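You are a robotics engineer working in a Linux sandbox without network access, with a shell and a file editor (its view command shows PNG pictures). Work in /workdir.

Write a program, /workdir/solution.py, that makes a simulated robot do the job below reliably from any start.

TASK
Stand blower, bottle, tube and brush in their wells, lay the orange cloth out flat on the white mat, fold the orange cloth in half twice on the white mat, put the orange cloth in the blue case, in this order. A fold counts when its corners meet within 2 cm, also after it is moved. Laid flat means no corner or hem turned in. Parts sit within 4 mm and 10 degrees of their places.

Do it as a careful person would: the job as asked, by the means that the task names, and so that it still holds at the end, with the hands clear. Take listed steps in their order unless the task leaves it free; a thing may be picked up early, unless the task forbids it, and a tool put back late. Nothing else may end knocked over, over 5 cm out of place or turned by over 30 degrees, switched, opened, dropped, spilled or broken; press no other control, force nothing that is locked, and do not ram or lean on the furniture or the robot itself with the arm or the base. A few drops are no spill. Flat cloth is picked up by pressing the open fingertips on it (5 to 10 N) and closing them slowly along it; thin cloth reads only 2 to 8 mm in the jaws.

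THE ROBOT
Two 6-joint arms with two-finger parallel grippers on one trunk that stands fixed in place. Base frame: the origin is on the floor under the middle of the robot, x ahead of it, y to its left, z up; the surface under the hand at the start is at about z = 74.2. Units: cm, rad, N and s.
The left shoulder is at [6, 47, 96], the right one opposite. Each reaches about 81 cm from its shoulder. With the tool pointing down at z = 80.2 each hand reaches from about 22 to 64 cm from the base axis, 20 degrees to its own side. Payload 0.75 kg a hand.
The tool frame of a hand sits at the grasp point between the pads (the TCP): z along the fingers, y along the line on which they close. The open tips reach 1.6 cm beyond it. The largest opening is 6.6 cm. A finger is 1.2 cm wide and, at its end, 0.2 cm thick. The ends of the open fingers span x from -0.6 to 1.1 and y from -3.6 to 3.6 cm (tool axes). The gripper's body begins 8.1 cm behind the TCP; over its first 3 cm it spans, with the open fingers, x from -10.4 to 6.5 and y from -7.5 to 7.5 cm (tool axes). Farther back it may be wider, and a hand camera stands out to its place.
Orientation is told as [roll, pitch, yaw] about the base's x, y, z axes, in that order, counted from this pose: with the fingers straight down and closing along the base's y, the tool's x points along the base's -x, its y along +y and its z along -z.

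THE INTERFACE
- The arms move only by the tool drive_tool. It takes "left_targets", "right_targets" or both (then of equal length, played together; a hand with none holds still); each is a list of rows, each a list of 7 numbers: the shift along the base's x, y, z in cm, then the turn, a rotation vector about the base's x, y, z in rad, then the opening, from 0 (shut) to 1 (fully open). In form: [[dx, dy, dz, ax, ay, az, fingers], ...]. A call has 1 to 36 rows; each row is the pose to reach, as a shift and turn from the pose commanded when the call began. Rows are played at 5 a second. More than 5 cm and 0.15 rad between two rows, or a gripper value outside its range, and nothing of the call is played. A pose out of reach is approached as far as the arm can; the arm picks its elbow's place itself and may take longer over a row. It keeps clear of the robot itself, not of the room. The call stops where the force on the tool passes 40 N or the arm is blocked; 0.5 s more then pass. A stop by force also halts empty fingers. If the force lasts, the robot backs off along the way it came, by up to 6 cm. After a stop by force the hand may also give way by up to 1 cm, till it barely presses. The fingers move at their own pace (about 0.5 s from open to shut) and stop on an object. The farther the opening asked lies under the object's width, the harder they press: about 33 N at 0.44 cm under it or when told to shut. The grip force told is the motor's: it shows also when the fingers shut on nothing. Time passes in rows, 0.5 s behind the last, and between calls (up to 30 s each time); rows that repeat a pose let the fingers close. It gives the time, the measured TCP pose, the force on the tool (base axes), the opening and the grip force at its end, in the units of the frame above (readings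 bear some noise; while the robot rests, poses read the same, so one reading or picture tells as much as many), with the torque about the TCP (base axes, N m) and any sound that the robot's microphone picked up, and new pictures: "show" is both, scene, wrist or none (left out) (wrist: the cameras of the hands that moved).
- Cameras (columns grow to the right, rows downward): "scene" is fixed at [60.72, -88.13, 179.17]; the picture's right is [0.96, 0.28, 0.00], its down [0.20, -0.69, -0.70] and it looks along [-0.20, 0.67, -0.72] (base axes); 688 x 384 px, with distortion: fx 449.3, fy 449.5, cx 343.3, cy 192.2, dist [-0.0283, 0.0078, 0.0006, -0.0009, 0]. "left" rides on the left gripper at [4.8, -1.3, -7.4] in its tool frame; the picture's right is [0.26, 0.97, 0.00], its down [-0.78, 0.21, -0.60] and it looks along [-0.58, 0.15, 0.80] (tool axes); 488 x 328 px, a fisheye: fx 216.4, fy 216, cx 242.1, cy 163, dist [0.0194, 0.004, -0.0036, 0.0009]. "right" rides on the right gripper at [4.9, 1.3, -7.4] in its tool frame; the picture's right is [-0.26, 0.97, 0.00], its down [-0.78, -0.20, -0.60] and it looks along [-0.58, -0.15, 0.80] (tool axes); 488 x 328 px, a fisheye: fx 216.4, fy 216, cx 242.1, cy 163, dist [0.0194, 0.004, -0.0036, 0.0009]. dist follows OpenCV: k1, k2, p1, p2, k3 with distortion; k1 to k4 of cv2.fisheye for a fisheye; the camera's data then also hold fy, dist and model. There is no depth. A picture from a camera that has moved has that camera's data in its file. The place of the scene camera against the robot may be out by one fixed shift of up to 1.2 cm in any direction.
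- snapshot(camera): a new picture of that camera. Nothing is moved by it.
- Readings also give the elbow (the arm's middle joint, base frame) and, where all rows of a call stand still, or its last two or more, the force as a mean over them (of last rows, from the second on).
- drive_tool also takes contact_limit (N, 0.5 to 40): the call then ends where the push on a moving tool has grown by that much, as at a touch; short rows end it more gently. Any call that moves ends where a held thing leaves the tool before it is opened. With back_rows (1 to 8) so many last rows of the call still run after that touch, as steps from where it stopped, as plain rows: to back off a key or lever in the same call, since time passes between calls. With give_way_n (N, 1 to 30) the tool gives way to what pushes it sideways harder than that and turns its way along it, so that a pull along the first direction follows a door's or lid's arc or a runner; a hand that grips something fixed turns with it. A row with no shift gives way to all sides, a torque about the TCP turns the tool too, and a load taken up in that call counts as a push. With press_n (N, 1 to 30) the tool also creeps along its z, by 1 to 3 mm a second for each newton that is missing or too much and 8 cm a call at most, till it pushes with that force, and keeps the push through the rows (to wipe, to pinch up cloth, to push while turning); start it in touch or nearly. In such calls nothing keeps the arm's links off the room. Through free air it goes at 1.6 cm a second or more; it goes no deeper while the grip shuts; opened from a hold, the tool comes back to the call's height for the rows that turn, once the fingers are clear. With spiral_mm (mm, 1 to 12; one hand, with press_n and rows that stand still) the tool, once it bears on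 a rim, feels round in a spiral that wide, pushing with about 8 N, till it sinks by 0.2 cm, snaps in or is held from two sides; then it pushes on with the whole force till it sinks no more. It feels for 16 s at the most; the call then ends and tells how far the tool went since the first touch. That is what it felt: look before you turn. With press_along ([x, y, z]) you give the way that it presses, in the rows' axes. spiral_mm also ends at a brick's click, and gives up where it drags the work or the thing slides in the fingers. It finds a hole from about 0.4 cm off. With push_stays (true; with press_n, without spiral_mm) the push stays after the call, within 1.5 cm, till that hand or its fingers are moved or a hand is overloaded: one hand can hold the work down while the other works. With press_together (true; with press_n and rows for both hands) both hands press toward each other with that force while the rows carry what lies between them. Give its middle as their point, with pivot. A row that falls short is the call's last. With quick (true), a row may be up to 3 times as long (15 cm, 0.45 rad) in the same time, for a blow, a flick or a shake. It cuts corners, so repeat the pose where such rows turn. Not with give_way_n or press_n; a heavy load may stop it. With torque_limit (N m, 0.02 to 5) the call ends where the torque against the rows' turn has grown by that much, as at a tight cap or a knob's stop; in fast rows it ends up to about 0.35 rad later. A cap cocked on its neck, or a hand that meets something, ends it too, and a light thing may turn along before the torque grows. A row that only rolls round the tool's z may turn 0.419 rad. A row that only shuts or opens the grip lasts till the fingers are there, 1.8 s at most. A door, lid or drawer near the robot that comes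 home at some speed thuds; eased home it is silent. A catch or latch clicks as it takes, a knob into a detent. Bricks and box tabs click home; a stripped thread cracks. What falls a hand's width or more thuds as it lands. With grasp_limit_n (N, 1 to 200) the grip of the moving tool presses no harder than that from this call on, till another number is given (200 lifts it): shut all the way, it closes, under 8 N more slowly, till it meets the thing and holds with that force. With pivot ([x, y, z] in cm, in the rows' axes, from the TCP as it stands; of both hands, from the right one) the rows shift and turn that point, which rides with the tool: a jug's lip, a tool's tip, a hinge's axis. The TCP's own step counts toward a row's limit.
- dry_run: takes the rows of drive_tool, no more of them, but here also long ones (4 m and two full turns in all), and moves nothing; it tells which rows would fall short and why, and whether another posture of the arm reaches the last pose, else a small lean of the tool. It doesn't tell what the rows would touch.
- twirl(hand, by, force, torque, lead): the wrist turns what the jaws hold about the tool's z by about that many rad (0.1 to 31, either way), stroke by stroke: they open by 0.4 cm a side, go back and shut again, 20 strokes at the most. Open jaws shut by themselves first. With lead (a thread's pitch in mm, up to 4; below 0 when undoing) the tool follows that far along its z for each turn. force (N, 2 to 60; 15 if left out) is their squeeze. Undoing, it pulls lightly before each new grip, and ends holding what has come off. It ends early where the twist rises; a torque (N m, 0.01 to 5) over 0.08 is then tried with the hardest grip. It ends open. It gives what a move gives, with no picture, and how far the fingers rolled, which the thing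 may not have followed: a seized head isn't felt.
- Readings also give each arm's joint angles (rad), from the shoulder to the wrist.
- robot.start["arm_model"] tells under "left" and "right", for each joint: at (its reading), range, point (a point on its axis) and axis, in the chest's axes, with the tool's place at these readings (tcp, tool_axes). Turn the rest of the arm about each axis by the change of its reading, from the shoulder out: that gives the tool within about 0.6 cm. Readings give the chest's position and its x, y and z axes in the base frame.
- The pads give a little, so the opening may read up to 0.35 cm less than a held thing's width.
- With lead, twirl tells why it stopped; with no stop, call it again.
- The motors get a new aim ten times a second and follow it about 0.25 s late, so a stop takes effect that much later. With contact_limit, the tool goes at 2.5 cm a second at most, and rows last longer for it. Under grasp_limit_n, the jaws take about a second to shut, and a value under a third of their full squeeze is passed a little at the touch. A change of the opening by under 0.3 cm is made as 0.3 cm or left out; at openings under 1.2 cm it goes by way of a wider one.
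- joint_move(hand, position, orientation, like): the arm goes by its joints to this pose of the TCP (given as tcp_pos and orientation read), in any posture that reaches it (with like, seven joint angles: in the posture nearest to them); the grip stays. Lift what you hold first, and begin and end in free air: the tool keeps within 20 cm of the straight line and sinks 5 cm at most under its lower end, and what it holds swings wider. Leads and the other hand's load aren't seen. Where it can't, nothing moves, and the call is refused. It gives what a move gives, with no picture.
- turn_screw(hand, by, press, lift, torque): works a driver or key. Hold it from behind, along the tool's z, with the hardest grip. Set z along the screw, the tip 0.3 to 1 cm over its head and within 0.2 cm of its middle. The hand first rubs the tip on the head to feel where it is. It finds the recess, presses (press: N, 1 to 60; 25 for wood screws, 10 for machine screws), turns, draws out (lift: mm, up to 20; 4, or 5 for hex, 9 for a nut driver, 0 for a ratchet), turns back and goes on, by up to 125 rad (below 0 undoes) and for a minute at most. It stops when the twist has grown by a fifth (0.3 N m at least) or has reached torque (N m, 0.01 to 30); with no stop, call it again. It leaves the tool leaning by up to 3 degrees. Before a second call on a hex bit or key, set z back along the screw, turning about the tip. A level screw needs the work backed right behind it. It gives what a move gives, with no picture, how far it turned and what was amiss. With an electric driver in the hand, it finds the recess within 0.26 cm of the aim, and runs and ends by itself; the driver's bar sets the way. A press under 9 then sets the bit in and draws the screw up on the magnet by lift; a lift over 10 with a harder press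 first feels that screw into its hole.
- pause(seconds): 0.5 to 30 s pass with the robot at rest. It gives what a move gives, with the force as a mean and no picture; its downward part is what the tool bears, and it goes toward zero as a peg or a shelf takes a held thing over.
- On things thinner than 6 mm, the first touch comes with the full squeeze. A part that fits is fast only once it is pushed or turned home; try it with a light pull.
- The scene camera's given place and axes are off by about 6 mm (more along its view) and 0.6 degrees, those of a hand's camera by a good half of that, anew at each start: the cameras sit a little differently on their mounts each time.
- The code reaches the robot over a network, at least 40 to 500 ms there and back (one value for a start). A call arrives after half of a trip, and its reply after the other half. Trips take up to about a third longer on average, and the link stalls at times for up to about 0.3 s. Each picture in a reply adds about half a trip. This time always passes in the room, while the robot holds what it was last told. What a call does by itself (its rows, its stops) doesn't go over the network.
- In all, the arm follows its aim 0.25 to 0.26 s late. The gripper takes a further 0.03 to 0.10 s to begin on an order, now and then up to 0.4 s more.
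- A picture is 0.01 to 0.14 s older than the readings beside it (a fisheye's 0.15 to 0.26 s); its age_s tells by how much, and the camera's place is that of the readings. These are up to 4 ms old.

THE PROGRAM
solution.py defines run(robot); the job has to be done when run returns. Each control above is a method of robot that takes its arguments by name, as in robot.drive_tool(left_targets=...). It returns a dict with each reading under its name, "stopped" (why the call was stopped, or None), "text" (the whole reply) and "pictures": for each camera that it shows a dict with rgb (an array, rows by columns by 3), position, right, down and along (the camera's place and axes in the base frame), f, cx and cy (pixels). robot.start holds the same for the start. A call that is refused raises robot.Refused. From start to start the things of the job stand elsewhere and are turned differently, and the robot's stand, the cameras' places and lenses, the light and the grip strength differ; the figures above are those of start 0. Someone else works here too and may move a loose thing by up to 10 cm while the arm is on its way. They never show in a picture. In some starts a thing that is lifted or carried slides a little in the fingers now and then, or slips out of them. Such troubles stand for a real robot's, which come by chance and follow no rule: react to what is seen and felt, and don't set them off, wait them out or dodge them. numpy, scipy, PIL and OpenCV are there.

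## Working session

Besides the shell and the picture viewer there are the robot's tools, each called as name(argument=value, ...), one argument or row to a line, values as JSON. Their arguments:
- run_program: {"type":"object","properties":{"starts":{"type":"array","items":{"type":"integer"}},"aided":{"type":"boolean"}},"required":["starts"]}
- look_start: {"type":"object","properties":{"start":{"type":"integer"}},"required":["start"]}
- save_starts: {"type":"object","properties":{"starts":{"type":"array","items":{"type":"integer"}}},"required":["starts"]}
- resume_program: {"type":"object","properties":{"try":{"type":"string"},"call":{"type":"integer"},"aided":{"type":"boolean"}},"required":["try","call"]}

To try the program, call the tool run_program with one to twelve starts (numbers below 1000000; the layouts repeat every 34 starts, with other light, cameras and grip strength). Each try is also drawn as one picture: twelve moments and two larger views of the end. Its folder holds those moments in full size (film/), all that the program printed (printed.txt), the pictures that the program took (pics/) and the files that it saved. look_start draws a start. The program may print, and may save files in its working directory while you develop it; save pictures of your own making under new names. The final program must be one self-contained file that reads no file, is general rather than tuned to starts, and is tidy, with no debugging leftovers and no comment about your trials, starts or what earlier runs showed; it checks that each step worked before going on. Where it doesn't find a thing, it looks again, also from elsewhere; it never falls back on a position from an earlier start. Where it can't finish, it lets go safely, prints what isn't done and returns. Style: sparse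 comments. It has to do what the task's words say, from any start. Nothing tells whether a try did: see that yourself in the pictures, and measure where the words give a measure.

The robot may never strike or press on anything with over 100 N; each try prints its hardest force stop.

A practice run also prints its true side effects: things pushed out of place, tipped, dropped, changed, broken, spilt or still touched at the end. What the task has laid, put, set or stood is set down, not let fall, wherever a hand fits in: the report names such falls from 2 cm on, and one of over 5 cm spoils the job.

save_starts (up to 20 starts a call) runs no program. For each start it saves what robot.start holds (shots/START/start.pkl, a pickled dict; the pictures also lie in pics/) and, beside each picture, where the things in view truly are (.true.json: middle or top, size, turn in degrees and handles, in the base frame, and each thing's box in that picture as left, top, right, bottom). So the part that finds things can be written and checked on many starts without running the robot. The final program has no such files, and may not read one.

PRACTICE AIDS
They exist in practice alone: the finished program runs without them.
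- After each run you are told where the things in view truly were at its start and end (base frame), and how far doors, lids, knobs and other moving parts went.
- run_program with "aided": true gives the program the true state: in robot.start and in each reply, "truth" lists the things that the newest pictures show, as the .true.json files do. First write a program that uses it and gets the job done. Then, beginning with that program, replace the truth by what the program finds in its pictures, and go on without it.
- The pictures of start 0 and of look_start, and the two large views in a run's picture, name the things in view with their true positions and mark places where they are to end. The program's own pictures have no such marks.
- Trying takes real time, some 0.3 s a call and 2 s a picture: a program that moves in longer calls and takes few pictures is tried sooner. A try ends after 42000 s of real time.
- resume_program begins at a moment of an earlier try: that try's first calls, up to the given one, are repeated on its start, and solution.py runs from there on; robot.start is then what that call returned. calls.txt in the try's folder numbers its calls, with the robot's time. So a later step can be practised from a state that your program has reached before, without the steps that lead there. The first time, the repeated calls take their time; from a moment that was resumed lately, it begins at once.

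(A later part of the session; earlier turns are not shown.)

```bash
cd /workdir && ls && wc -l src/*.py && cat build.sh && cat src/g_fold.py
```

```text
both.py
brief.sh
build.sh
cal1.pkl
cal1.py
cal13.pkl
cal2.py
cam0.py
chain.py
cloth.py
dev.py
e1.py
e10.py
e11.py
e12.py
e13.py
e14.py
e15.py
e16.py
e17.py
e18.py
e19.py
e2.py
e20.py
e21.py
e22.py
e23.py
e24.py
e25.py
e26.py
e27.py
e28.py
e29.py
e3.py
e30.py
e31.py
e32.py
e33.py
e34.py
e35.py
e36.py
e37.py
e38.py
e39.py
e4.py
e40.py
e41.py
e42.py
e43.py
e44.py
e45.py
e46.py
e47.py
e48.py
e49.py
e5.py
e50.py
e51.py
e52.py
e53.py
e54.py
e55.py
e56.py
e57.py
e58.py
e59.py
e6.py
e60.py
e61.py
e62.py
e63.py
e64.py
e65.py
e66.py
e67.py
e68.py
e69.py
e7.py
e70.py
e71.py
e72.py
e73.py
e74.py
e75.py
e8.py
e9.py
ed.py
full.py
kin0.py
last.sh
lib.py
many.py
mont.py
multi.py
notes.py
pics
queue.json
runs
shots
show.sh
solution.py
src
src_bak1
src_bak10
src_bak11
src_bak12
src_bak13
src_bak14
src_bak2
src_bak3
src_bak4
src_bak5
src_bak6
src_bak7
src_bak8
src_bak9
start0
steps.py
t.py
t10.py
t11.py
t12.py
t13.py
t14.py
t15.py
t16.py
t17.py
t2.py
t20.py
t21.py
t22.py
t23.py
t3.py
t4.py
t5.py
t6.py
t7.py
t8.py
t9.py
v
   659 src/a_core.py
    86 src/b_survey.py
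   227 src/c_things.py
   502 src/d_items.py
   130 src/e_outline.py
   427 src/f_cloth.py
   119 src/g_fold.py
    67 src/h_job.py
    15 src/z_run.py
  2232 total
#!/bin/bash
# usage: build.sh [experiment.py]
cd /workdir
if [ -n "$1" ]; then cat src/[a-y]_*.py dev.py "$1" > solution.py; else cat src/[a-z]_*.py | grep -v "#D$" > solution.py; fi
cat src/[a-y]_*.py dev.py > lib.py
python3 -c "import ast;ast.parse(open('solution.py').read())"


# ---------------------------------------------------------------- folding the cloth and putting it away

class Folder(Spreader):
    def __init__(self, robot):
        super().__init__(robot)
        self.creased = False

    def first_fold(self, outline):
        """The cloth is hung from its middle line and laid down, which lines the halves up by itself."""
        near_right, far_right, far_left, near_left = outline.quad()
        middles = (near_left + far_left) / 2, (near_right + far_right) / 2
        across, way = unit(middles[0] - middles[1]), self.mat.R[:, 0]
        grips = {arm: Grip(middle - 2 * arm.side * across, bearing(across) - arm.side * np.pi / 2, 4.0) for arm, middle in zip(self.arms, middles)}
        if not all(self.can_take(arm, grip) for arm, grip in grips.items()):
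            raise OutOfReach("the cloth's sides are out of reach")
        self.hover(grips)
        self.pinch(grips)
        self.cloth_at = self.mat.point(self.hem_line() + 7.3, 3.3)
        first, end = (self.left.tip + self.right.tip) / 2, self.cloth_at + 6 * way
        offsets = {arm: 0.98 * at_height(arm.tip - first, 0.0) for arm in grips}
        turn = wrap(bearing(way) + np.pi / 2 - bearing(across))

        def along(*places, **options):
            self.draw({arm: [(at_height(point, MAT_Z + z) + rot(UP * share * turn) @ offsets[arm], grip.closing + share * turn)
                             for point, z, share in places] for arm, grip in grips.items()}, step=1.5, **options)

        along((first, 17, 0), (end - 20 * way, 17, 1), rest=4)
        along(*[(end - back * way, z, 1) for back, z in ((18.4, 14), (14, 11), (4, 4), (0, 1.1))])
        self.release(dict.fromkeys(grips, 4 * way))
        self.creased, self.misses = False, 0

    def crease(self, outline):
        """Both hands stroke the first fold flat, from its middle to its ends."""
        near_right, far_right, far_left, _ = outline.quad()
        middle, across = (far_right + far_left) / 2 + 0.8 * unit(near_right - far_right), unit(far_left - far_right)
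        grips = {arm: Grip(middle + 3 * arm.side * across, bearing(across) - arm.side * np.pi / 2, 0.0, lean=-0.6 * arm.side * across)
                 for arm in self.arms}
        if not all(self.can_take(arm, grip) for arm, grip in grips.items()):
            raise OutOfReach("the fold is out of reach")
        log("  gap", arms_gap({arm: grip.pose for arm, grip in grips.items()}))  #D
        self.hover(grips)
        self.touch_down(grips, 6)
        tell(self, "on fold"); snap(self, "on fold")  #D
        self.bear_down({arm: [(run * arm.side * across, 0.0) for run in np.linspace(0.8, 11, 14)] for arm in grips}, 6)
        tell(self, "creased"); snap(self, "creased")  #D
        self.lift_off(grips)
        self.creased = True

    def hem_line(self):
        """Where on the mat the hems are to lie: within the left hand's reach, and with room for the right one beside the wells."""
        return np.clip(32 - self.mat.centre[0], -18, -10.5)

    def take_edge(self, arm, loose, closed, along, flap, thickness):
        """Takes an open edge this far along from its loose corners: the outer finger pushes all layers up against the inner one."""
        way, width = unit(closed - loose), flap + 1.3
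        inward = arm.side * np.cross(way, UP)
        grip = Grip(loose + along * way + (flap - width / 2) * inward, bearing(way) + np.pi / 2, width, width / 2 * inward,
                    slope=-0.06 * arm.side)
        if not self.can_take(arm, grip):
            raise OutOfReach("the cloth's edge is out of reach")
        self.hover({arm: grip})
        self.pinch({arm: grip}, press=5, squeeze=200, thickness=thickness)
        tell(self, "pinched"); wide(self, "pinched", arm)  #D
        return grip, inward

    def second_fold(self, outline):
        """The left hand carries the half's left end over to the right one, and strokes the edge down there."""
        arm, (near_right, far_right, far_left, near_left) = self.left, outline.quad()
        grip, way = self.take_edge(arm, near_left, far_left, 5.8, 3.4, 0.2)
        first, last = at_height(arm.tip, MAT_Z + 0.3), near_right + 6.6 * unit(far_right - near_right) - 5 * way + 1.2 * UP
        self.cloth_at = last - 2.5 * way

        def poses(points):
            return [arm.leaning(point, grip.closing, np.outer(np.linspace(0, 0.9, 90), way))[0] for point in points]

        self.follow({arm: poses(first + (1 - np.cos(angle)) / 2 * (last - first) + 9 * np.sin(angle) * UP
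                                for angle in np.linspace(0.1, np.pi, 26))})
        tell(self, "down"); wide(self, "down", arm); log("  lean", arm.pose[1][:, 2])  #D
        self.fingers({arm: 0.3}, grasp_limit_n=200)
        self.follow({arm: [(p + abs(R[2, 1]) * UP, R) for p, R in poses(last + run * way for run in range(1, 6))]})
        tell(self, "swept"); wide(self, "swept", arm)  #D
        self.lift_off([arm])
        tell(self, "FOLDED")  #D

    def in_case(self, outline):
        return np.abs(self.case.local(outline.points)[:, :2]).max() < Case.HALF

    def stow(self, outline):
        """The open edge is turned up against the inner finger, and by it the cloth is drawn in over the case's wall."""
        arm, (loose, closed, _, _), back = self.right, outline.quad(), self.case.R[:, 1]
        flap, along = ((4.0, 6.2), (4.5, 7.0), (4.2, 5.5))[self.misses % 3]
        grip, inward = self.take_edge(arm, loose, closed, along, flap, 0.25)
        pinched = arm.pose
        self.draw({arm: [(arm.tip + 3 * inward + 5 * UP, grip.closing)]}, step=1.2, rest=3, leans={arm: 0.25 * inward})
        view = self.look(arm)
        beneath = [loose + x * unit(closed - loose) + y * inward for x in range(0, 8) for y in (2, 2.5, 3)]
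        tell(self, "raised"); wide(self, "raised", arm); log("  beneath", np.mean(is_orange(sample(view.colours(), view.project(beneath)))))  #D
        if np.mean(is_orange(sample(view.colours(), view.project(beneath)))) > 0.6:
            self.misses += 1
            self.go(arm, (pinched[0] + 0.5 * UP, pinched[1]), step=1)
            self.unpinch({arm: grip})
            tell(self, "back")  #D
            raise Lost("a layer has stayed on the mat")
        rough = Case.guess(self.scene(), self.mat)
        log("  case off", rough and rough.place - self.case.place)  #D
        if rough and norm(rough.centre - self.case.centre) > 2:
            self.place_case(rough)
        places = (2, 16), (4.5, 11), (7, 9), (12, 5)
        if V.get("drag"): places = (-5, 7.5), (0, 8.5), (5, 8), (12, 5.5)  #D
        self.draw({arm: [(at_height(arm.tip, MAT_Z + places[0][1]), grip.closing)]}, step=1.2)
        self.cloth_at = self.case.point(0, 0, Case.FLOOR)
        for places, lean in (places, 0.0), ([(15, 0.8)], 0.4):
            self.draw({arm: [(self.case.point(along - 7.5, Case.HALF - way, Case.FLOOR + z), bearing(back)) for way, z in places]},
                      step=1.2, leans={arm: lean * back})
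        tell(self, "in"); wide(self, "in", arm)  #D
        self.release({arm: UP - 3.3 * back}, {arm: lean * back})
        tell(self, "STOWED")  #D
```

```bash
cd /workdir && cat e74.py && cat src/h_job.py src/z_run.py
```

```text
def trail(a,F,g,w,way,pitch=0):
    tip=F+w/2*way
    for _ in range(3):
        p,R=a.hand(tip,g.closing,g.lean+pitch*way); tip=F+w/2*R[:,1]*np.sign(R[:,1]@way)
    return tip-R@TIP,R
def corners_of(o):
    Q=o.quad(); out=[]
    for q,a,b in zip(Q,np.roll(Q,1,0),np.roll(Q,-1,0)):
        u,v=unit(q-a),unit(q-b); P=o.points[norm(o.points-q)<3.5]-q
        out.append(q+np.percentile(P@u,80)*u+np.percentile(P@v,80)*v)
    return np.array(out)
def over(c,o,sz=1.3,flap=(2.9,2.7),slope=.6,gap=1.0,ins=(2.2,2.2),lean=(.5,.5),tilt=.065,press=5,low=1.2,apex=7,short=.4,sweep=3,opening=3.5,sq=200,rise=1):
    L,R=c.arms; nr,fr,fl,nl=Q=corners_of(o); held,fixed=(nl,nr),(fl,fr); across=unit(held[0]-held[1]); way=np.cross(across,UP)
    #log('quad',c.mat.local(o.quad()).ravel(),c.mat.local(Q).ravel())
    G={}
    for a,p,i,l,f in zip(c.arms,held,ins,lean,flap):
        cl=bearing(across)-a.side*np.pi/2; w=f+gap
        G[a]=g=Grip(p-i*a.side*across+(f-w/2)*way,cl,w,w/2*way,-l*a.side*across,tilt*heading(cl)@way)
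        c.can_take(a,g); g.lean=-a.side*across*np.arccos(-g.pose[1][2,2])
    c.wary=False; c.move({a:[a.raised(g.pose,10)] for a,g in G.items()},step=3); c.touch_down(G,press,.45); staged(c,G,press,sq,(0,),6,arms=[L])
    paths={}; S=np.linspace(0,1,26)[1:]; fa=unit(fixed[0]-fixed[1])
    for (a,g),p,q,f in zip(G.items(),held,fixed,flap):
        first=a.tip; last=q+((first-p)@across)*fa-(f+short)*way+low*UP
        D=norm(last-first); pts=[first+s*(last-first)+min(apex,1.3*s*D,slope*(1-s)*D)*UP for s in S]
        paths[a]=[a.hand(p,g.closing,g.lean) for p,s in zip(pts,S)]
    c.follow({a:p[:14] for a,p in paths.items()}); tell(c,'top'); near(c,'top',L); c.follow({a:p[14:] for a,p in paths.items()}); tell(c,'down'); near(c,'down',L)
    T={a:at_height(a.tip,MAT_Z+sz) for a in G}
    c.follow({a:[trail(a,T[a],g,opening*s,way) for s in np.linspace(0,1,6)[1:]] for a,g in G.items()},dict.fromkeys(G,opening/6.6),grasp_limit_n=200); tell(c,'open'); near(c,'open',L)
    c.follow({a:[trail(a,T[a]+x*way+rise*min(x,1)*UP,g,opening,way) for x in np.linspace(0,sweep,6)[1:]] for a,g in G.items()}); near(c,'swept',L)
    c.lift_off(G); tell(c,'FOLDED'); c.cloth_at=(fixed[0]+fixed[1])/2-7*way
    o=c.see_cloth(27); SNAPS.extend([draw_note(NOTES[-1],k,210,12,o) for k in (0,)]); sheet(SNAPS,'sheet.png',6); log('  sides',o.sides(),*o.dents(),o.area)
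def run(robot):
    e=Exp(robot,'/workdir/runs/116_start87/packed'); V.update(popq()); log('SEEN 0 VARIANT',V)
    def body(c):
        c.outline=o=Outline([c.look(a) for a in c.arms],c.mat.point(-3,-3))
        over(c,o,**V)
    record(e.c,robot,body)


# ---------------------------------------------------------------- the job

ROUNDS = 45


class Job(Folder):
    def __init__(self, robot):
        super().__init__(robot)
        self.cloth_state = "not laid flat, folded or in the case"

    def pack_items(self):
        self.locate_case()
        for item in self.items:
            self.pack(item)
            log("PACKED", item.name, self.reading["t"])  #D
        self.heap = self.heap[:0]

    def next_step(self, outline, folds):
        """What to do with the cloth as it is seen now, and with how many sound folds that leaves it."""
        if folds == 2 and outline.is_folded(2):
            return self.stow, 2
        if folds == 1 and outline.is_folded(1):
            return (self.second_fold, 2) if self.creased else (self.crease, 1)
        square = outline.area > 745 and outline.sides().min() > 25 and abs(wrap(outline.yaw() - self.mat.yaw)) < 0.4
        if square and np.abs(self.mat.local(outline.points)).max() < MAT_HALF + 0.3:
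            if self.short_hem(outline) is not None:
                return self.smooth, 0
            if outline.is_folded(0):
                return self.first_fold, 1
        return self.spread_once, 0

    def pack_cloth(self):
        """Where a step has gone wrong it is tried again, or the cloth is spread anew."""
        folds, stuck = 0, False
        for _ in range(ROUNDS):
            if folds == 2:
                self.park(self.left)
                self.locate_case()
            outline = self.see_cloth(37 - 5 * folds)
            log("   shape", folds, outline.sides(), *outline.dents(), "CALL", self.ncalls); rel(self, "   true")  #D
            if folds == 2 and self.in_case(outline) and outline.is_folded(2):
                self.cloth_state = None
                return
            step, after = (self.spread_once, 0) if stuck else self.next_step(outline, folds)
            log("STEP", step.__name__)  #D
            folds, stuck = min(folds, after), False
            self.cloth_state = ("not laid flat, folded or in the case", "not folded twice or in the case", "not in the case")[folds]
            try:
                step(outline)
                folds = after
            except (Lost, OutOfReach) as trouble:
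                log("LOST", repr(trouble), traceback.format_exc()[-300:] if isinstance(trouble, OutOfReach) else "")  #D
                stuck = isinstance(trouble, OutOfReach)
                self.drop_safely()
        raise Trouble("the cloth does not come right")

    def let_go_of_all(self):
        if self.held:
            self.rid_hand()
        self.drop_safely()
        self.park(*self.arms)

    def undone(self):
        missing = [f"the {item.name} is not in its well" for item in self.items if item not in self.packed]
        return missing + [f"the cloth is {self.cloth_state}"] * bool(self.cloth_state)


def run(robot):
    job = Job(robot)
    try:
        job.calibrate()
        job.pack_items()
        job.pack_cloth()
        job.park(*job.arms)
    except Trouble as trouble:
        print(f"Stopped: {trouble}. Not done: {'; '.join(job.undone()) or 'nothing'}.")
        try:
            job.let_go_of_all()
        except Trouble as further:
            print(f"The hands could not be cleared: {further}.")
```

```bash
cd /workdir && cat src/f_cloth.py
```

```text
# ---------------------------------------------------------------- handling cloth

FOREARM = 30.3
HAND_BALLS = np.array([(-8, 0, -11, 2.5), (-4, 0, -11, 2.5), (4.5, 0, -9, 2.5), (0, 5, -10.5, 2.5), (0, -5, -10.5, 2.5),
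                       (0, 0, -12, 3.5), (0, 0, -18, 4), (0, 0, -4.5, 2.5), (0, 0, -1, 1.5)])


def arms_gap(poses):
    """How near the two hands come to each other, or to the other's forearm."""
    balls = []
    for arm, (p, R) in poses.items():
        wrist = p + R @ TIP - HAND_LENGTH * R[:, 2]
        out = wrist - arm.shoulder
        elbow = wrist - out / 2 + np.sqrt(max(FOREARM**2 - out @ out / 4, 0)) * unit(np.cross(out, np.cross(UP, out)))
        balls.append(np.r_[np.c_[p + HAND_BALLS[:, :3] @ R.T, HAND_BALLS[:, 3]], np.linspace([*wrist, 4.5], [*elbow, 4.5], 9)])
    a, b = balls
    return np.min(norm(a[:, None, :3] - b[:, :3]) - a[:, 3:] - b[:, 3])


class Grip:
    """Where the open fingertips come down on the cloth, the bearing on which they close, and how they shift meanwhile."""

    def __init__(self, point, closing, width, drift=np.zeros(3), lean=np.zeros(3), slope=0.0):
        self.point, self.closing, self.width = at_height(point, MAT_Z), closing, width
        self.drift, self.lean, self.slope = drift, lean, slope
        self.pose = None


class ClothHands(ItemHands):
    """Looks at the cloth, pinches it and lets go of it."""

    def __init__(self, robot):
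        super().__init__(robot)
        self.cloth_at = self.outline = None
        self.misses = 0
        self.wary = True

    def cloth_views(self, centre, height, dip):
        """Pictures from two sides, by both hands where both get there."""
        poses = {arm: self.viewpoint(arm, centre, height, -arm.side * np.pi / 2 - bearing(centre - arm.shoulder), 0.7, dip)
                 for arm in self.arms if abs(centre[1]) < 22}
        if poses and None not in poses.values() and arms_gap(poses) > 2:
            self.move({arm: [arm.raised(arm.pose, 86 - arm.pose[0][2]), pose] for arm, pose in poses.items()},
                      dict.fromkeys(poses, 1.0), step=3.5, rest=2)
            return [self.look(arm) for arm in self.arms]
        arm = min(self.arms, key=lambda arm: norm(centre - arm.shoulder))
        return [view for swing in (0.6, -0.6) if (view := self.look_at(arm, centre, height - 5, swing + dip - 0.37))]

    def see_cloth(self, height=37.0):
        places = [self.cloth_at] + [self.mat.point(x, y) for x, y in ((-8, 35), (0, 0), (12, 35), (-5, -30))]
        for centre in [place for place in places if place is not None]:
            try:
                outline = Outline(self.cloth_views(centre, height, 0.37), centre)
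                if norm((outline.centre - centre)[:2]) > 9:
                    outline = Outline(self.cloth_views(outline.centre, height, 0.37), outline.centre)
                if not outline.whole:
                    outline = Outline(outline.views + self.cloth_views(outline.centre, height, 0.62), outline.centre)
            except Lost:
                continue
            self.cloth_at, self.outline = outline.centre, outline
            note(self, outline)  #D
            return outline
        raise Trouble("the cloth is nowhere to be seen")

    def can_take(self, arm, grip):
        pose = grip.pose = (arm.level_hand if grip.width else arm.hand)(grip.point, grip.closing, grip.lean)
        return (bool(pose) and self.room(pose) > 1 and hand_gap(pose, grip.width, self.obstacles()) > 0.5
                and arm.reaches(pose, (pose[0] + 5 * UP, pose[1])))

    def bear_down(self, rows, press=4, **options):
        """Plays rows of (shift, opening) while the fingertips press on the table."""
        targets = {arm.name + "_targets": [[*map(float, shift), 0.0, 0.0, 0.0, float(grip)] for shift, grip in steps]
                   for arm, steps in rows.items()}
        for arm, steps in rows.items():
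            arm.grip = steps[-1][1]
        return self.call("drive_tool", **targets, press_n=press, press_along=[0, 0, -1], **options)["stopped"]

    def land(self, arms, press=4):
        for _ in range(5):
            before = {arm: arm.tip[2] for arm in arms}
            self.bear_down({arm: [(np.zeros(3), arm.grip)] * 4 for arm in arms}, press)
            if all(before[arm] - arm.tip[2] < 0.04 or arm.force[2] > press + 1.5 for arm in arms):
                break

    def hover(self, grips):
        """Brings the hands over their grips and sees whether the cloth is still there."""
        if len(grips) == 1:
            self.take_turn(*grips)
        goals = {arm: arm.raised(grip.pose, 10) for arm, grip in grips.items()}
        ways = [arm.sweep(arm.pose, goal, np.linspace(0.1, 0.9, 9)) for arm, goal in goals.items()]
        if len(grips) == 2 and min(arms_gap(dict(zip(goals, poses))) for poses in zip(*ways)) < 1.5:
            self.park(*grips)
            self.move({arm: [(arm.shoulder + (aside := rot(0.4 * arm.side * UP)) @ (p - arm.shoulder) + 5 * UP, aside @ R)]
                       for arm, (p, R) in goals.items()}, step=3)
        self.move({arm: [goal] for arm, goal in goals.items()}, dict.fromkeys(grips, 1.0), step=3)
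        self.wary = not (self.wary and any(self.outline.moved_in(self.look(arm)) for arm in grips))
        if not self.wary:
            raise Lost("the cloth is not where it was")

    def touch_down(self, grips, press, within=1.0):
        """Presses the fingertips, both bearing alike, on the cloth."""
        tips = {arm: grip.point + abs(grip.slope) * grip.width / 2 * UP for arm, grip in grips.items()}
        axes = {arm: rot(grip.slope * heading(grip.closing - np.pi / 2)) @ grip.pose[1] for arm, grip in grips.items()}

        def above(height):
            return {arm: [(tips[arm] + height * UP - axes[arm] @ TIP, axes[arm])] for arm in grips}

        for _ in range(3):
            self.move(above(2.5), {arm: grip.width / FULL_OPEN for arm, grip in grips.items()}, step=2)
            self.move(above(0.5), step=1.2)
            self.land(grips, press)
            miss = {arm: at_height(arm.tip - grip.point, 0.0) for arm, grip in grips.items()}
            log("  down", *[np.r_[miss[a][:2], slope(a), a.tip[2], a.force[2]] for a in grips])  #D
            tilt = {arm: (arm.slope - grip.slope) * (grip.width > 0) for arm, grip in grips.items()}
            if all(abs(tilt[arm]) < 0.014 + 0.15 * abs(grip.slope) and norm(miss[arm]) < within for arm, grip in grips.items()):
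                return
            for arm in grips:
                tips[arm] = tips[arm] - 0.8 * miss[arm]
                axes[arm] = rot(0.8 * tilt[arm] * np.cross(UP, axes[arm][:, 1])) @ axes[arm]

    def pinch(self, grips, press=4, squeeze=15, thickness=0.07, within=0.4):
        self.touch_down(grips, press, within)
        shares = np.r_[np.linspace(0, 1, 7)[1:], 1, 1]
        for _ in range(4):
            gaps = {arm: arm.opening * (arm.opening > 1.2) for arm in grips}
            stopped = self.bear_down({arm: [(s * gaps[arm] / grip.width * grip.drift, (1 - s) * gaps[arm] / FULL_OPEN) for s in shares]
                                      for arm, grip in grips.items()}, press, grasp_limit_n=squeeze)
            log("  closing", stopped, [(a.opening, self.reading[a.name + "_grasp_force"]) for a in grips])  #D
            if not stopped:
                break
        self.call("pause", seconds=1.0)
        rel(self, "  pinched")  #D
        if any(arm.opening < thickness for arm in grips):
            self.misses += 1
            self.unpinch(grips)
            raise Lost("the cloth did not come between the fingers")

    def unpinch(self, grips):
        """Opens the fingers on the table, so that they draw the pinched place smooth again."""
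        self.land(grips, 3)
        shares = np.r_[np.linspace(0, 1, 7)[1:], 1]
        rows = {}
        for arm, grip in grips.items():
            back = -rot(UP * (arm.closing - grip.closing)) @ grip.drift
            rows[arm] = [(s * back, s * grip.width / FULL_OPEN) for s in shares]
        self.bear_down(rows, 3, grasp_limit_n=200)
        self.lift_off(grips)

    def lift_off(self, arms):
        self.move({arm: [(arm.pose[0] + 1.5 * UP, arm.pose[1]), arm.raised(arm.pose, 6)] for arm in arms}, step=1.5)

    def release(self, sweeps, leans=None):
        """Opens a little and smooths the pinched place down along each hand's sweep."""
        self.fingers(dict.fromkeys(sweeps, 0.3), grasp_limit_n=200)
        self.trace({arm: [(arm.tip + sweep + rise * UP, arm.closing) for rise in (0, 7)] for arm, sweep in sweeps.items()},
                   step=1.0, leans=leans)

    def draw(self, routes, **options):
        """Moves hands that hold cloth."""
        stopped = self.trace(routes, **options)
        if stopped or any(arm.opening < 0.04 for arm in routes):
            log("  draw", stopped, [a.opening for a in routes])  #D
            raise Lost("the cloth has slipped")

    def drop_safely(self):
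        """Lays down on the mat whatever cloth is still in a hand."""
        holding = [arm for arm in self.arms if arm.grip == 0 and arm.opening > 0.04]
        empty = [arm for arm in self.arms if arm not in holding]
        if empty:
            self.park(*empty)
            self.fingers(dict.fromkeys(empty, 1.0), grasp_limit_n=200)
        if holding:
            middle = np.mean([arm.tip for arm in holding], 0)
            high = max(middle[2], MAT_Z + 14)
            for x, y in ((-8, 2), (-2, 8), (0, 14)):
                place = self.mat.point(x, y * sum(arm.side for arm in holding), 1.5)
                stations = at_height(middle, high), at_height(place, high), place
                with contextlib.suppress(OutOfReach):
                    self.trace({arm: [(arm.tip + station - middle, arm.closing) for station in stations] for arm in holding})
                    break
            else:
                self.move({arm: [(at_height(arm.pose[0], high), arm.pose[1])]
                           + [arm.radial_hand(self.mat.point(-5, 12 * arm.side, z)) for z in (14, 1.5)] for arm in holding})
            self.fingers(dict.fromkeys(holding, 0.6), grasp_limit_n=200)
            self.lift_off(holding)
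            self.cloth_at = self.mat.point(-4, 0)


# ---------------------------------------------------------------- spreading the cloth

# a swing that throws the hanging cloth out behind the hands: how far they are short of their goal, and how high
SWING = (19, 31.5), (31, 31.5), (20, 25), (15, 15), (11, 11), (6, 7)
RAISING = (8, 0), (20, 0.3), (28, 0.65), (33, 1)


class Hang:
    """Where both hands are while the cloth hangs between them, to be laid down away from the robot (way 1) or towards it (-1)."""

    def __init__(self, mat, grips, turns, way):
        self.mat, self.grips, self.turns, self.way = mat, grips, turns, way
        left, right = (grip.point + grip.drift for grip in grips.values())
        self.first, self.half = (left + right) / 2, norm(left - right) / 2 - 0.5
        self.skew, self.aside = wrap(bearing(left - right) - np.pi / 2 - mat.yaw), 0.0

    def at(self, x, z, share=1.0):
        """Each hand's point and closing, this share of the way from the grips to a hem held at x across the mat."""
        centre = at_height(self.first + share * (self.mat.point(x, self.aside) - self.first), MAT_Z + z)
        across = heading(self.mat.yaw + np.pi / 2 + (1 - share) * self.skew)
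        places = {}
        for arm, grip in self.grips.items():
            inset = 1.3 + (grip.width - 0.6) * np.cos(grip.closing + self.turns[arm] - self.mat.yaw) ** 2
            places[arm] = (centre + arm.side * self.half * across - share * self.way * inset * self.mat.R[:, 0],
                           grip.closing + share * self.turns[arm])
        return places

    def poses(self, *place):
        return {arm: arm.hand(*hold) for arm, hold in self.at(*place).items()}

    def keep_off(self, balls, end):
        """Shifts the lay to the left till the right hand stays clear of these balls."""
        arm = [*self.grips][1]
        for self.aside in np.arange(0, 8, 0.5):
            holds = [(self.at(end - back * self.way, z)[arm], out) for back, z, out in ((11, 9, 0), (6, 6, 0), (0, 0, 3))]
            if all(hand_gap(arm.hand(point - out * self.mat.R[:, 1], closing), 4.0, balls) > 0 for (point, closing), out in holds):
                return

    def gap(self):
        return min(arms_gap({arm: grip.pose for arm, grip in self.grips.items()}), arms_gap(self.poses(-16, 0)) - 4 * (self.half > 10.5),
                   *[arms_gap(self.poses(0, z, share)) for z, share in RAISING])


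class Spreader(ClothHands):
    """Hangs the cloth by its likeliest corners and lays it down, again and again, till it lies flat."""

    def __init__(self, robot):
        super().__init__(robot)
        self.stale = 0  # how often a nearly flat cloth has been laid again without being turned
        self.strokes = np.zeros(4)

    def corner_grips(self, arm, outline, vertex, toward):
        """Ways to pinch a vertex. Cloth rises in a fold when the fingers close along a hem; on the bias it only shrinks."""
        width = 3.6 + 0.7 * (self.misses % 3)
        grips = []
        for way in sorted(vertex.ways, key=lambda way: -way @ toward, reverse=self.misses % 2 == 1):
            inward = np.cross(UP, way) * np.sign(cross(vertex.outward, way))
            point = vertex.point + (width / 2 + 0.7 + 1.3 / np.tan(np.clip(vertex.angle, 0.7, 1.8))) * way + 1.3 * inward
            grips += [Grip(point, bearing(way) + flip, width, width / 2 * way) for flip in (0, np.pi)]
        for skew in np.arange(1, 13) * np.pi / 6 + np.pi / 3:
            grips.append(Grip(vertex.point - 3.4 * vertex.outward, bearing(vertex.outward) + skew, 5.2))
        for rank, grip in enumerate(grips):
            grip.rank = min(rank // 2, 3)
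            if outline.depth(grip.point)[0] > 0.6 and self.case.gap(grip.point) > 4 and self.can_take(arm, grip):
                yield grip

    @staticmethod
    def twist(arm, point, closing):
        return wrap(closing - np.pi / 2 - bearing(point - arm.shoulder))

    def turns_freely(self, arm, grip, stations):
        """Whether the wrist can follow to these (point, turn)."""
        start = self.twist(arm, grip.point, grip.closing) + bearing(grip.point - arm.shoulder)
        return all(abs(start + turn - bearing(point - arm.shoulder)) < 2.65 for point, turn in [(grip.point, 0)] + stations)

    def drape(self, outline, vertex):
        """The left hand hangs the cloth by one corner and draws it out across the mat; gives whether it could."""
        arm = self.left
        end = next((p for y in np.arange(-11, 10) if norm(((p := self.mat.point(-6, y)) - arm.shoulder)[:2]) < 66), self.mat.point(-6, 10))
        start = self.mat.point(-6, min(self.mat.local(end)[1] + 55, 47))
        turn = wrap(self.mat.yaw - np.pi / 2 - bearing(vertex.outward))
        for grip, turn in itertools.product(self.corner_grips(arm, outline, vertex, -vertex.outward), (turn, turn - 2 * np.pi * np.sign(turn))):
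            early = turn - np.clip(turn, -1, 1)
            if self.turns_freely(arm, grip, [(start, early), (end, turn)]):
                break
        else:
            return False
        log("drape", outline.vertices.index(vertex), grip.rank, self.mat.local(grip.point), grip.closing, turn)  #D
        self.hover({arm: grip})
        self.pinch({arm: grip})
        early, late, way = grip.closing + early, grip.closing + turn, unit(end - start)
        self.draw({arm: [(grip.point + 12 * UP, grip.closing), (start + 42 * UP, early)]}, step=2.5)
        self.cloth_at = end - 17 * way
        self.draw({arm: [(start + 4 * way + 36 * UP, early), (start + 22 * way + 25 * UP, late),
                         (end - 7 * way + 4 * UP, late), (end + 0.6 * UP, late)]})
        self.unpinch({arm: grip})
        return True

    def lay_plan(self, outline, a, b):
        """How the left hand takes vertex a and the right hand b, or None."""
        line = b.point - a.point
        turn = wrap(self.mat.yaw - np.pi / 2 - bearing(line))
        if abs(turn) > 1.9:
            return None
        way = -np.sign(cross(line, outline.centre - a.point))
        options, turns = [], {}
        for arm, vertex in zip(self.arms, (a, b)):
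            turns[arm] = turn + np.clip(wrap(self.mat.yaw + np.arctan2(arm.side, way) - bearing(vertex.outward) - turn), -1.2, 1.2)
            stations = [(self.mat.point(x, 11 * arm.side), turns[arm]) for x in (-20, 15)]
            options.append([grip for grip in self.corner_grips(arm, outline, vertex, arm.side * line) if self.turns_freely(arm, grip, stations)][:4])
        hangs = [Hang(self.mat, dict(zip(self.arms, grips)), turns, way) for grips in itertools.product(*options)]
        return min([hang for hang in hangs if hang.gap() > 1.5], default=None,
                   key=lambda hang: sum(grip.rank for grip in hang.grips.values()) - 0.1 * min(hang.gap(), 8))

    def lay(self, hang, taut):
        """Swings the cloth out and lays it down. The hands come down inwards, which keeps the held corners from turning
        under, and then open on the mat while they draw the hem straight."""
        def along(*places, **options):
            self.draw({arm: [hang.at(*place)[arm] for place in places] for arm in self.arms}, **options)

        grips, way, across = hang.grips, hang.way, self.mat.R[:, 1]
        self.hover(grips)
        self.pinch(grips)
        self.cloth_at = self.mat.centre
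        along(*[(0, z, share) for z, share in RAISING])
        while hang.half < 17 and not taut:
            hang.half += 0.6
            along((0, 33), step=0.5)
            reached, pull = (self.left.tip - self.right.tip) @ across / 2, (self.right.force - self.left.force) @ across / 2
            log("   pull", hang.half, reached, pull)  #D
            if pull > 9 or (pull > 3 and reached < hang.half - 0.25):
                hang.half = reached - 0.5
                break
        near, far = max(STAND_X + 4.5 - self.mat.centre[0], -28), min(66.5 - self.mat.centre[0], FAR_WALL - 9)
        end = min(15, far - 1) if way > 0 else -16
        hang.keep_off(self.obstacles(), end)
        along((end - 7 * way, 31.5), rest=4)
        swing = [hang.poses(np.clip(end - back * way, near, far), z) for back, z in SWING]
        self.follow({arm: [poses[arm] for poses in swing] for arm in grips}, rest=0, quick=True)
        along((end - 2 * way, 4), (end, 2.8))
        hang.half -= np.clip((arms_gap(hang.poses(end, 0)) - 1) / 2, 0, 2)
        along((end, 0.6), step=0.8)
        self.land(grips, 2)
        self.bear_down({arm: [(5 * share * arm.side * across, min(1, 1.5 * share) * grip.width / FULL_OPEN)
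                              for share in np.r_[np.linspace(0.1, 1, 10), 1]] for arm, grip in grips.items()}, 2, grasp_limit_n=200)
        self.lift_off(grips)

    def haul(self, outline):
        """Lifts the cloth by any place that a hand can take and brings it to the mat."""
        inside = outline.grid.xy[::14, ::14][outline.mask[::14, ::14]]
        places = sorted(at_height(inside, MAT_Z), key=lambda place: norm(place - outline.centre))
        for place, arm, swing in itertools.product(places, self.arms, (0, 0.7, -0.7, 1.4, -1.4)):
            grip = Grip(place, bearing(place - arm.shoulder) + np.pi / 2 + swing, 5.0)
            if outline.depth(place)[0] > 2 and self.can_take(arm, grip) and hand_gap(grip.pose, grip.width, self.case.spheres()) > 0.5:
                log("haul", arm.name, place)  #D
                self.hover({arm: grip})
                self.pinch({arm: grip}, press=7)
                self.draw({arm: [(place + 32 * UP, grip.closing)]})
                return self.drop_safely()
        raise Trouble("the cloth is out of reach")

    def stroke_starts(self, arm, corner, outward, inward):
        """Where the shut fingers can come down near a corner to draw it outward along a hem."""
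        for inset, roll in itertools.product((1.0, 2.2, 3.5, 5.0), (0, np.pi / 2, -np.pi / 2)):
            closing = bearing(corner - arm.shoulder) + np.pi / 2 + roll
            start, end = (Grip(corner + inset * inward - back * outward, closing, 0.0) for back in (3.5, 1.0))
            if self.can_take(arm, start) and self.can_take(arm, end):
                start.pose = max(start.pose, end.pose, key=lambda pose: pose[1][2, 2])
                yield start

    def short_hem(self, outline):
        """The side that most needs drawing straight, or None."""
        dents = outline.dents()[0]
        need = SIDE - outline.sides() + np.maximum(dents, np.roll(dents, -1)) / 2 - self.strokes
        return np.argmax(need + [0, 0.5, 0, 0.5] * (need > 1.1)) if need.max() > 1.1 else None

    def smooth(self, outline):
        """Both hands press on the ends of a hem that lies short, draw it straight and brush its corners down."""
        side, corners = self.short_hem(outline), outline.quad()
        self.strokes[side] += 1
        ends = dict(zip(self.arms, corners[list(((0, 1), (2, 1), (2, 3), (3, 0))[side])]))
        middle = sum(ends.values()) / 2
        ways, inward = {arm: unit(end - middle) for arm, end in ends.items()}, unit(corners.mean(0) - middle)
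        pairs = itertools.product(*[self.stroke_starts(arm, end, ways[arm], inward) for arm, end in ends.items()])
        grips = next((dict(zip(ends, pair)) for pair in pairs if arms_gap({arm: grip.pose for arm, grip in zip(ends, pair)}) > 2), None)
        log("  stroke", side, grips and [((g.point - middle) @ inward, np.arccos(-g.pose[1][2, 2])) for g in grips.values()])  #D
        if not grips:
            self.strokes[side] = 9
            return
        self.hover(grips)
        self.touch_down(grips, 2)
        run = (SIDE - outline.sides()[side]) / 2 + 1.3
        self.bear_down({arm: [(share * run * ways[arm], 0.0) for share in np.r_[np.linspace(0.2, 1, 5), 1, 1]] for arm in grips}, 4)
        tell(self, "drawn")  #D
        self.trace({arm: [(arm.tip + 0.6 * UP, arm.closing)] for arm in grips})
        offs = {arm: Grip(end + (run + 1) * ways[arm] - inward, arm.closing, 0.0) for arm, end in ends.items()}
        if all(self.can_take(arm, off) for arm, off in offs.items()):
            self.trace({arm: [(at_height(point, MAT_Z + 0.4), arm.closing) for point in (arm.tip, off.point)] for arm, off in offs.items()}, step=1.0)
            tell(self, "brushed")  #D
        self.lift_off(grips)

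    def pair_score(self, outline, a, b):
        """How much is to be gained by holding two vertices, and whether they are seen to be the ends of a straight hem."""
        line = b.point - a.point
        apart = norm(line)
        in_line = min(max(way @ line for way in a.ways), -min(way @ line for way in b.ways)) > 0.96 * apart
        hem = in_line and abs(apart - SIDE) < 2
        depths = cross(unit(line), outline.grid.xy[outline.mask] - a.point[:2])
        beyond = np.mean(depths > 0)
        score = (a.score + 0.15) * (b.score + 0.15) * np.exp(-abs(apart - SIDE) / 15 - min(beyond, 1 - beyond) / 0.25)
        if hem:
            # the swing opens what is turned in at the far end, but not along the sides
            filled = np.sum(np.abs(depths) < 24) * outline.grid.step**2 / (24 * SIDE)
            score *= 3 + 6 * min(filled, 1) ** 10
        if apart > SIDE + 2 and outline.area > 380:
            score *= 0.25
        if abs(line @ self.mat.R[:, 1]) > 0.7 * apart:
            score *= 0.3**self.stale
        return score * (1 if beyond > 0.5 else 2), hem

    def spread_once(self, outline):
        self.strokes = np.zeros(4)
        couples = [(a, b) for a, b in itertools.permutations(outline.vertices, 2) if norm(a.point - b.point) > 15 and outline.area > 260]
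        for (score, hem), a, b in sorted([(self.pair_score(outline, a, b), a, b) for a, b in couples], key=lambda option: -option[0][0]):
            hang = self.lay_plan(outline, a, b)
            if hang:
                log("lay", outline.vertices.index(a), outline.vertices.index(b), score, hem, [g.rank for g in hang.grips.values()], hang.skew, hang.way, self.stale)  #D
                if self.stale == 3:
                    hang.way = -hang.way
                self.lay(hang, hem)
                self.stale = (self.stale + 1) % 4 if outline.area > 650 and abs(hang.skew) < 0.8 else 0
                return
        vertices = outline.vertices if self.case.gap(outline.centre) > 0 else []
        for vertex in sorted(vertices, key=lambda v: -(v.score + 0.2) * norm(v.point - outline.centre) ** 2):
            if self.drape(outline, vertex):
                return
        self.haul(outline)
```

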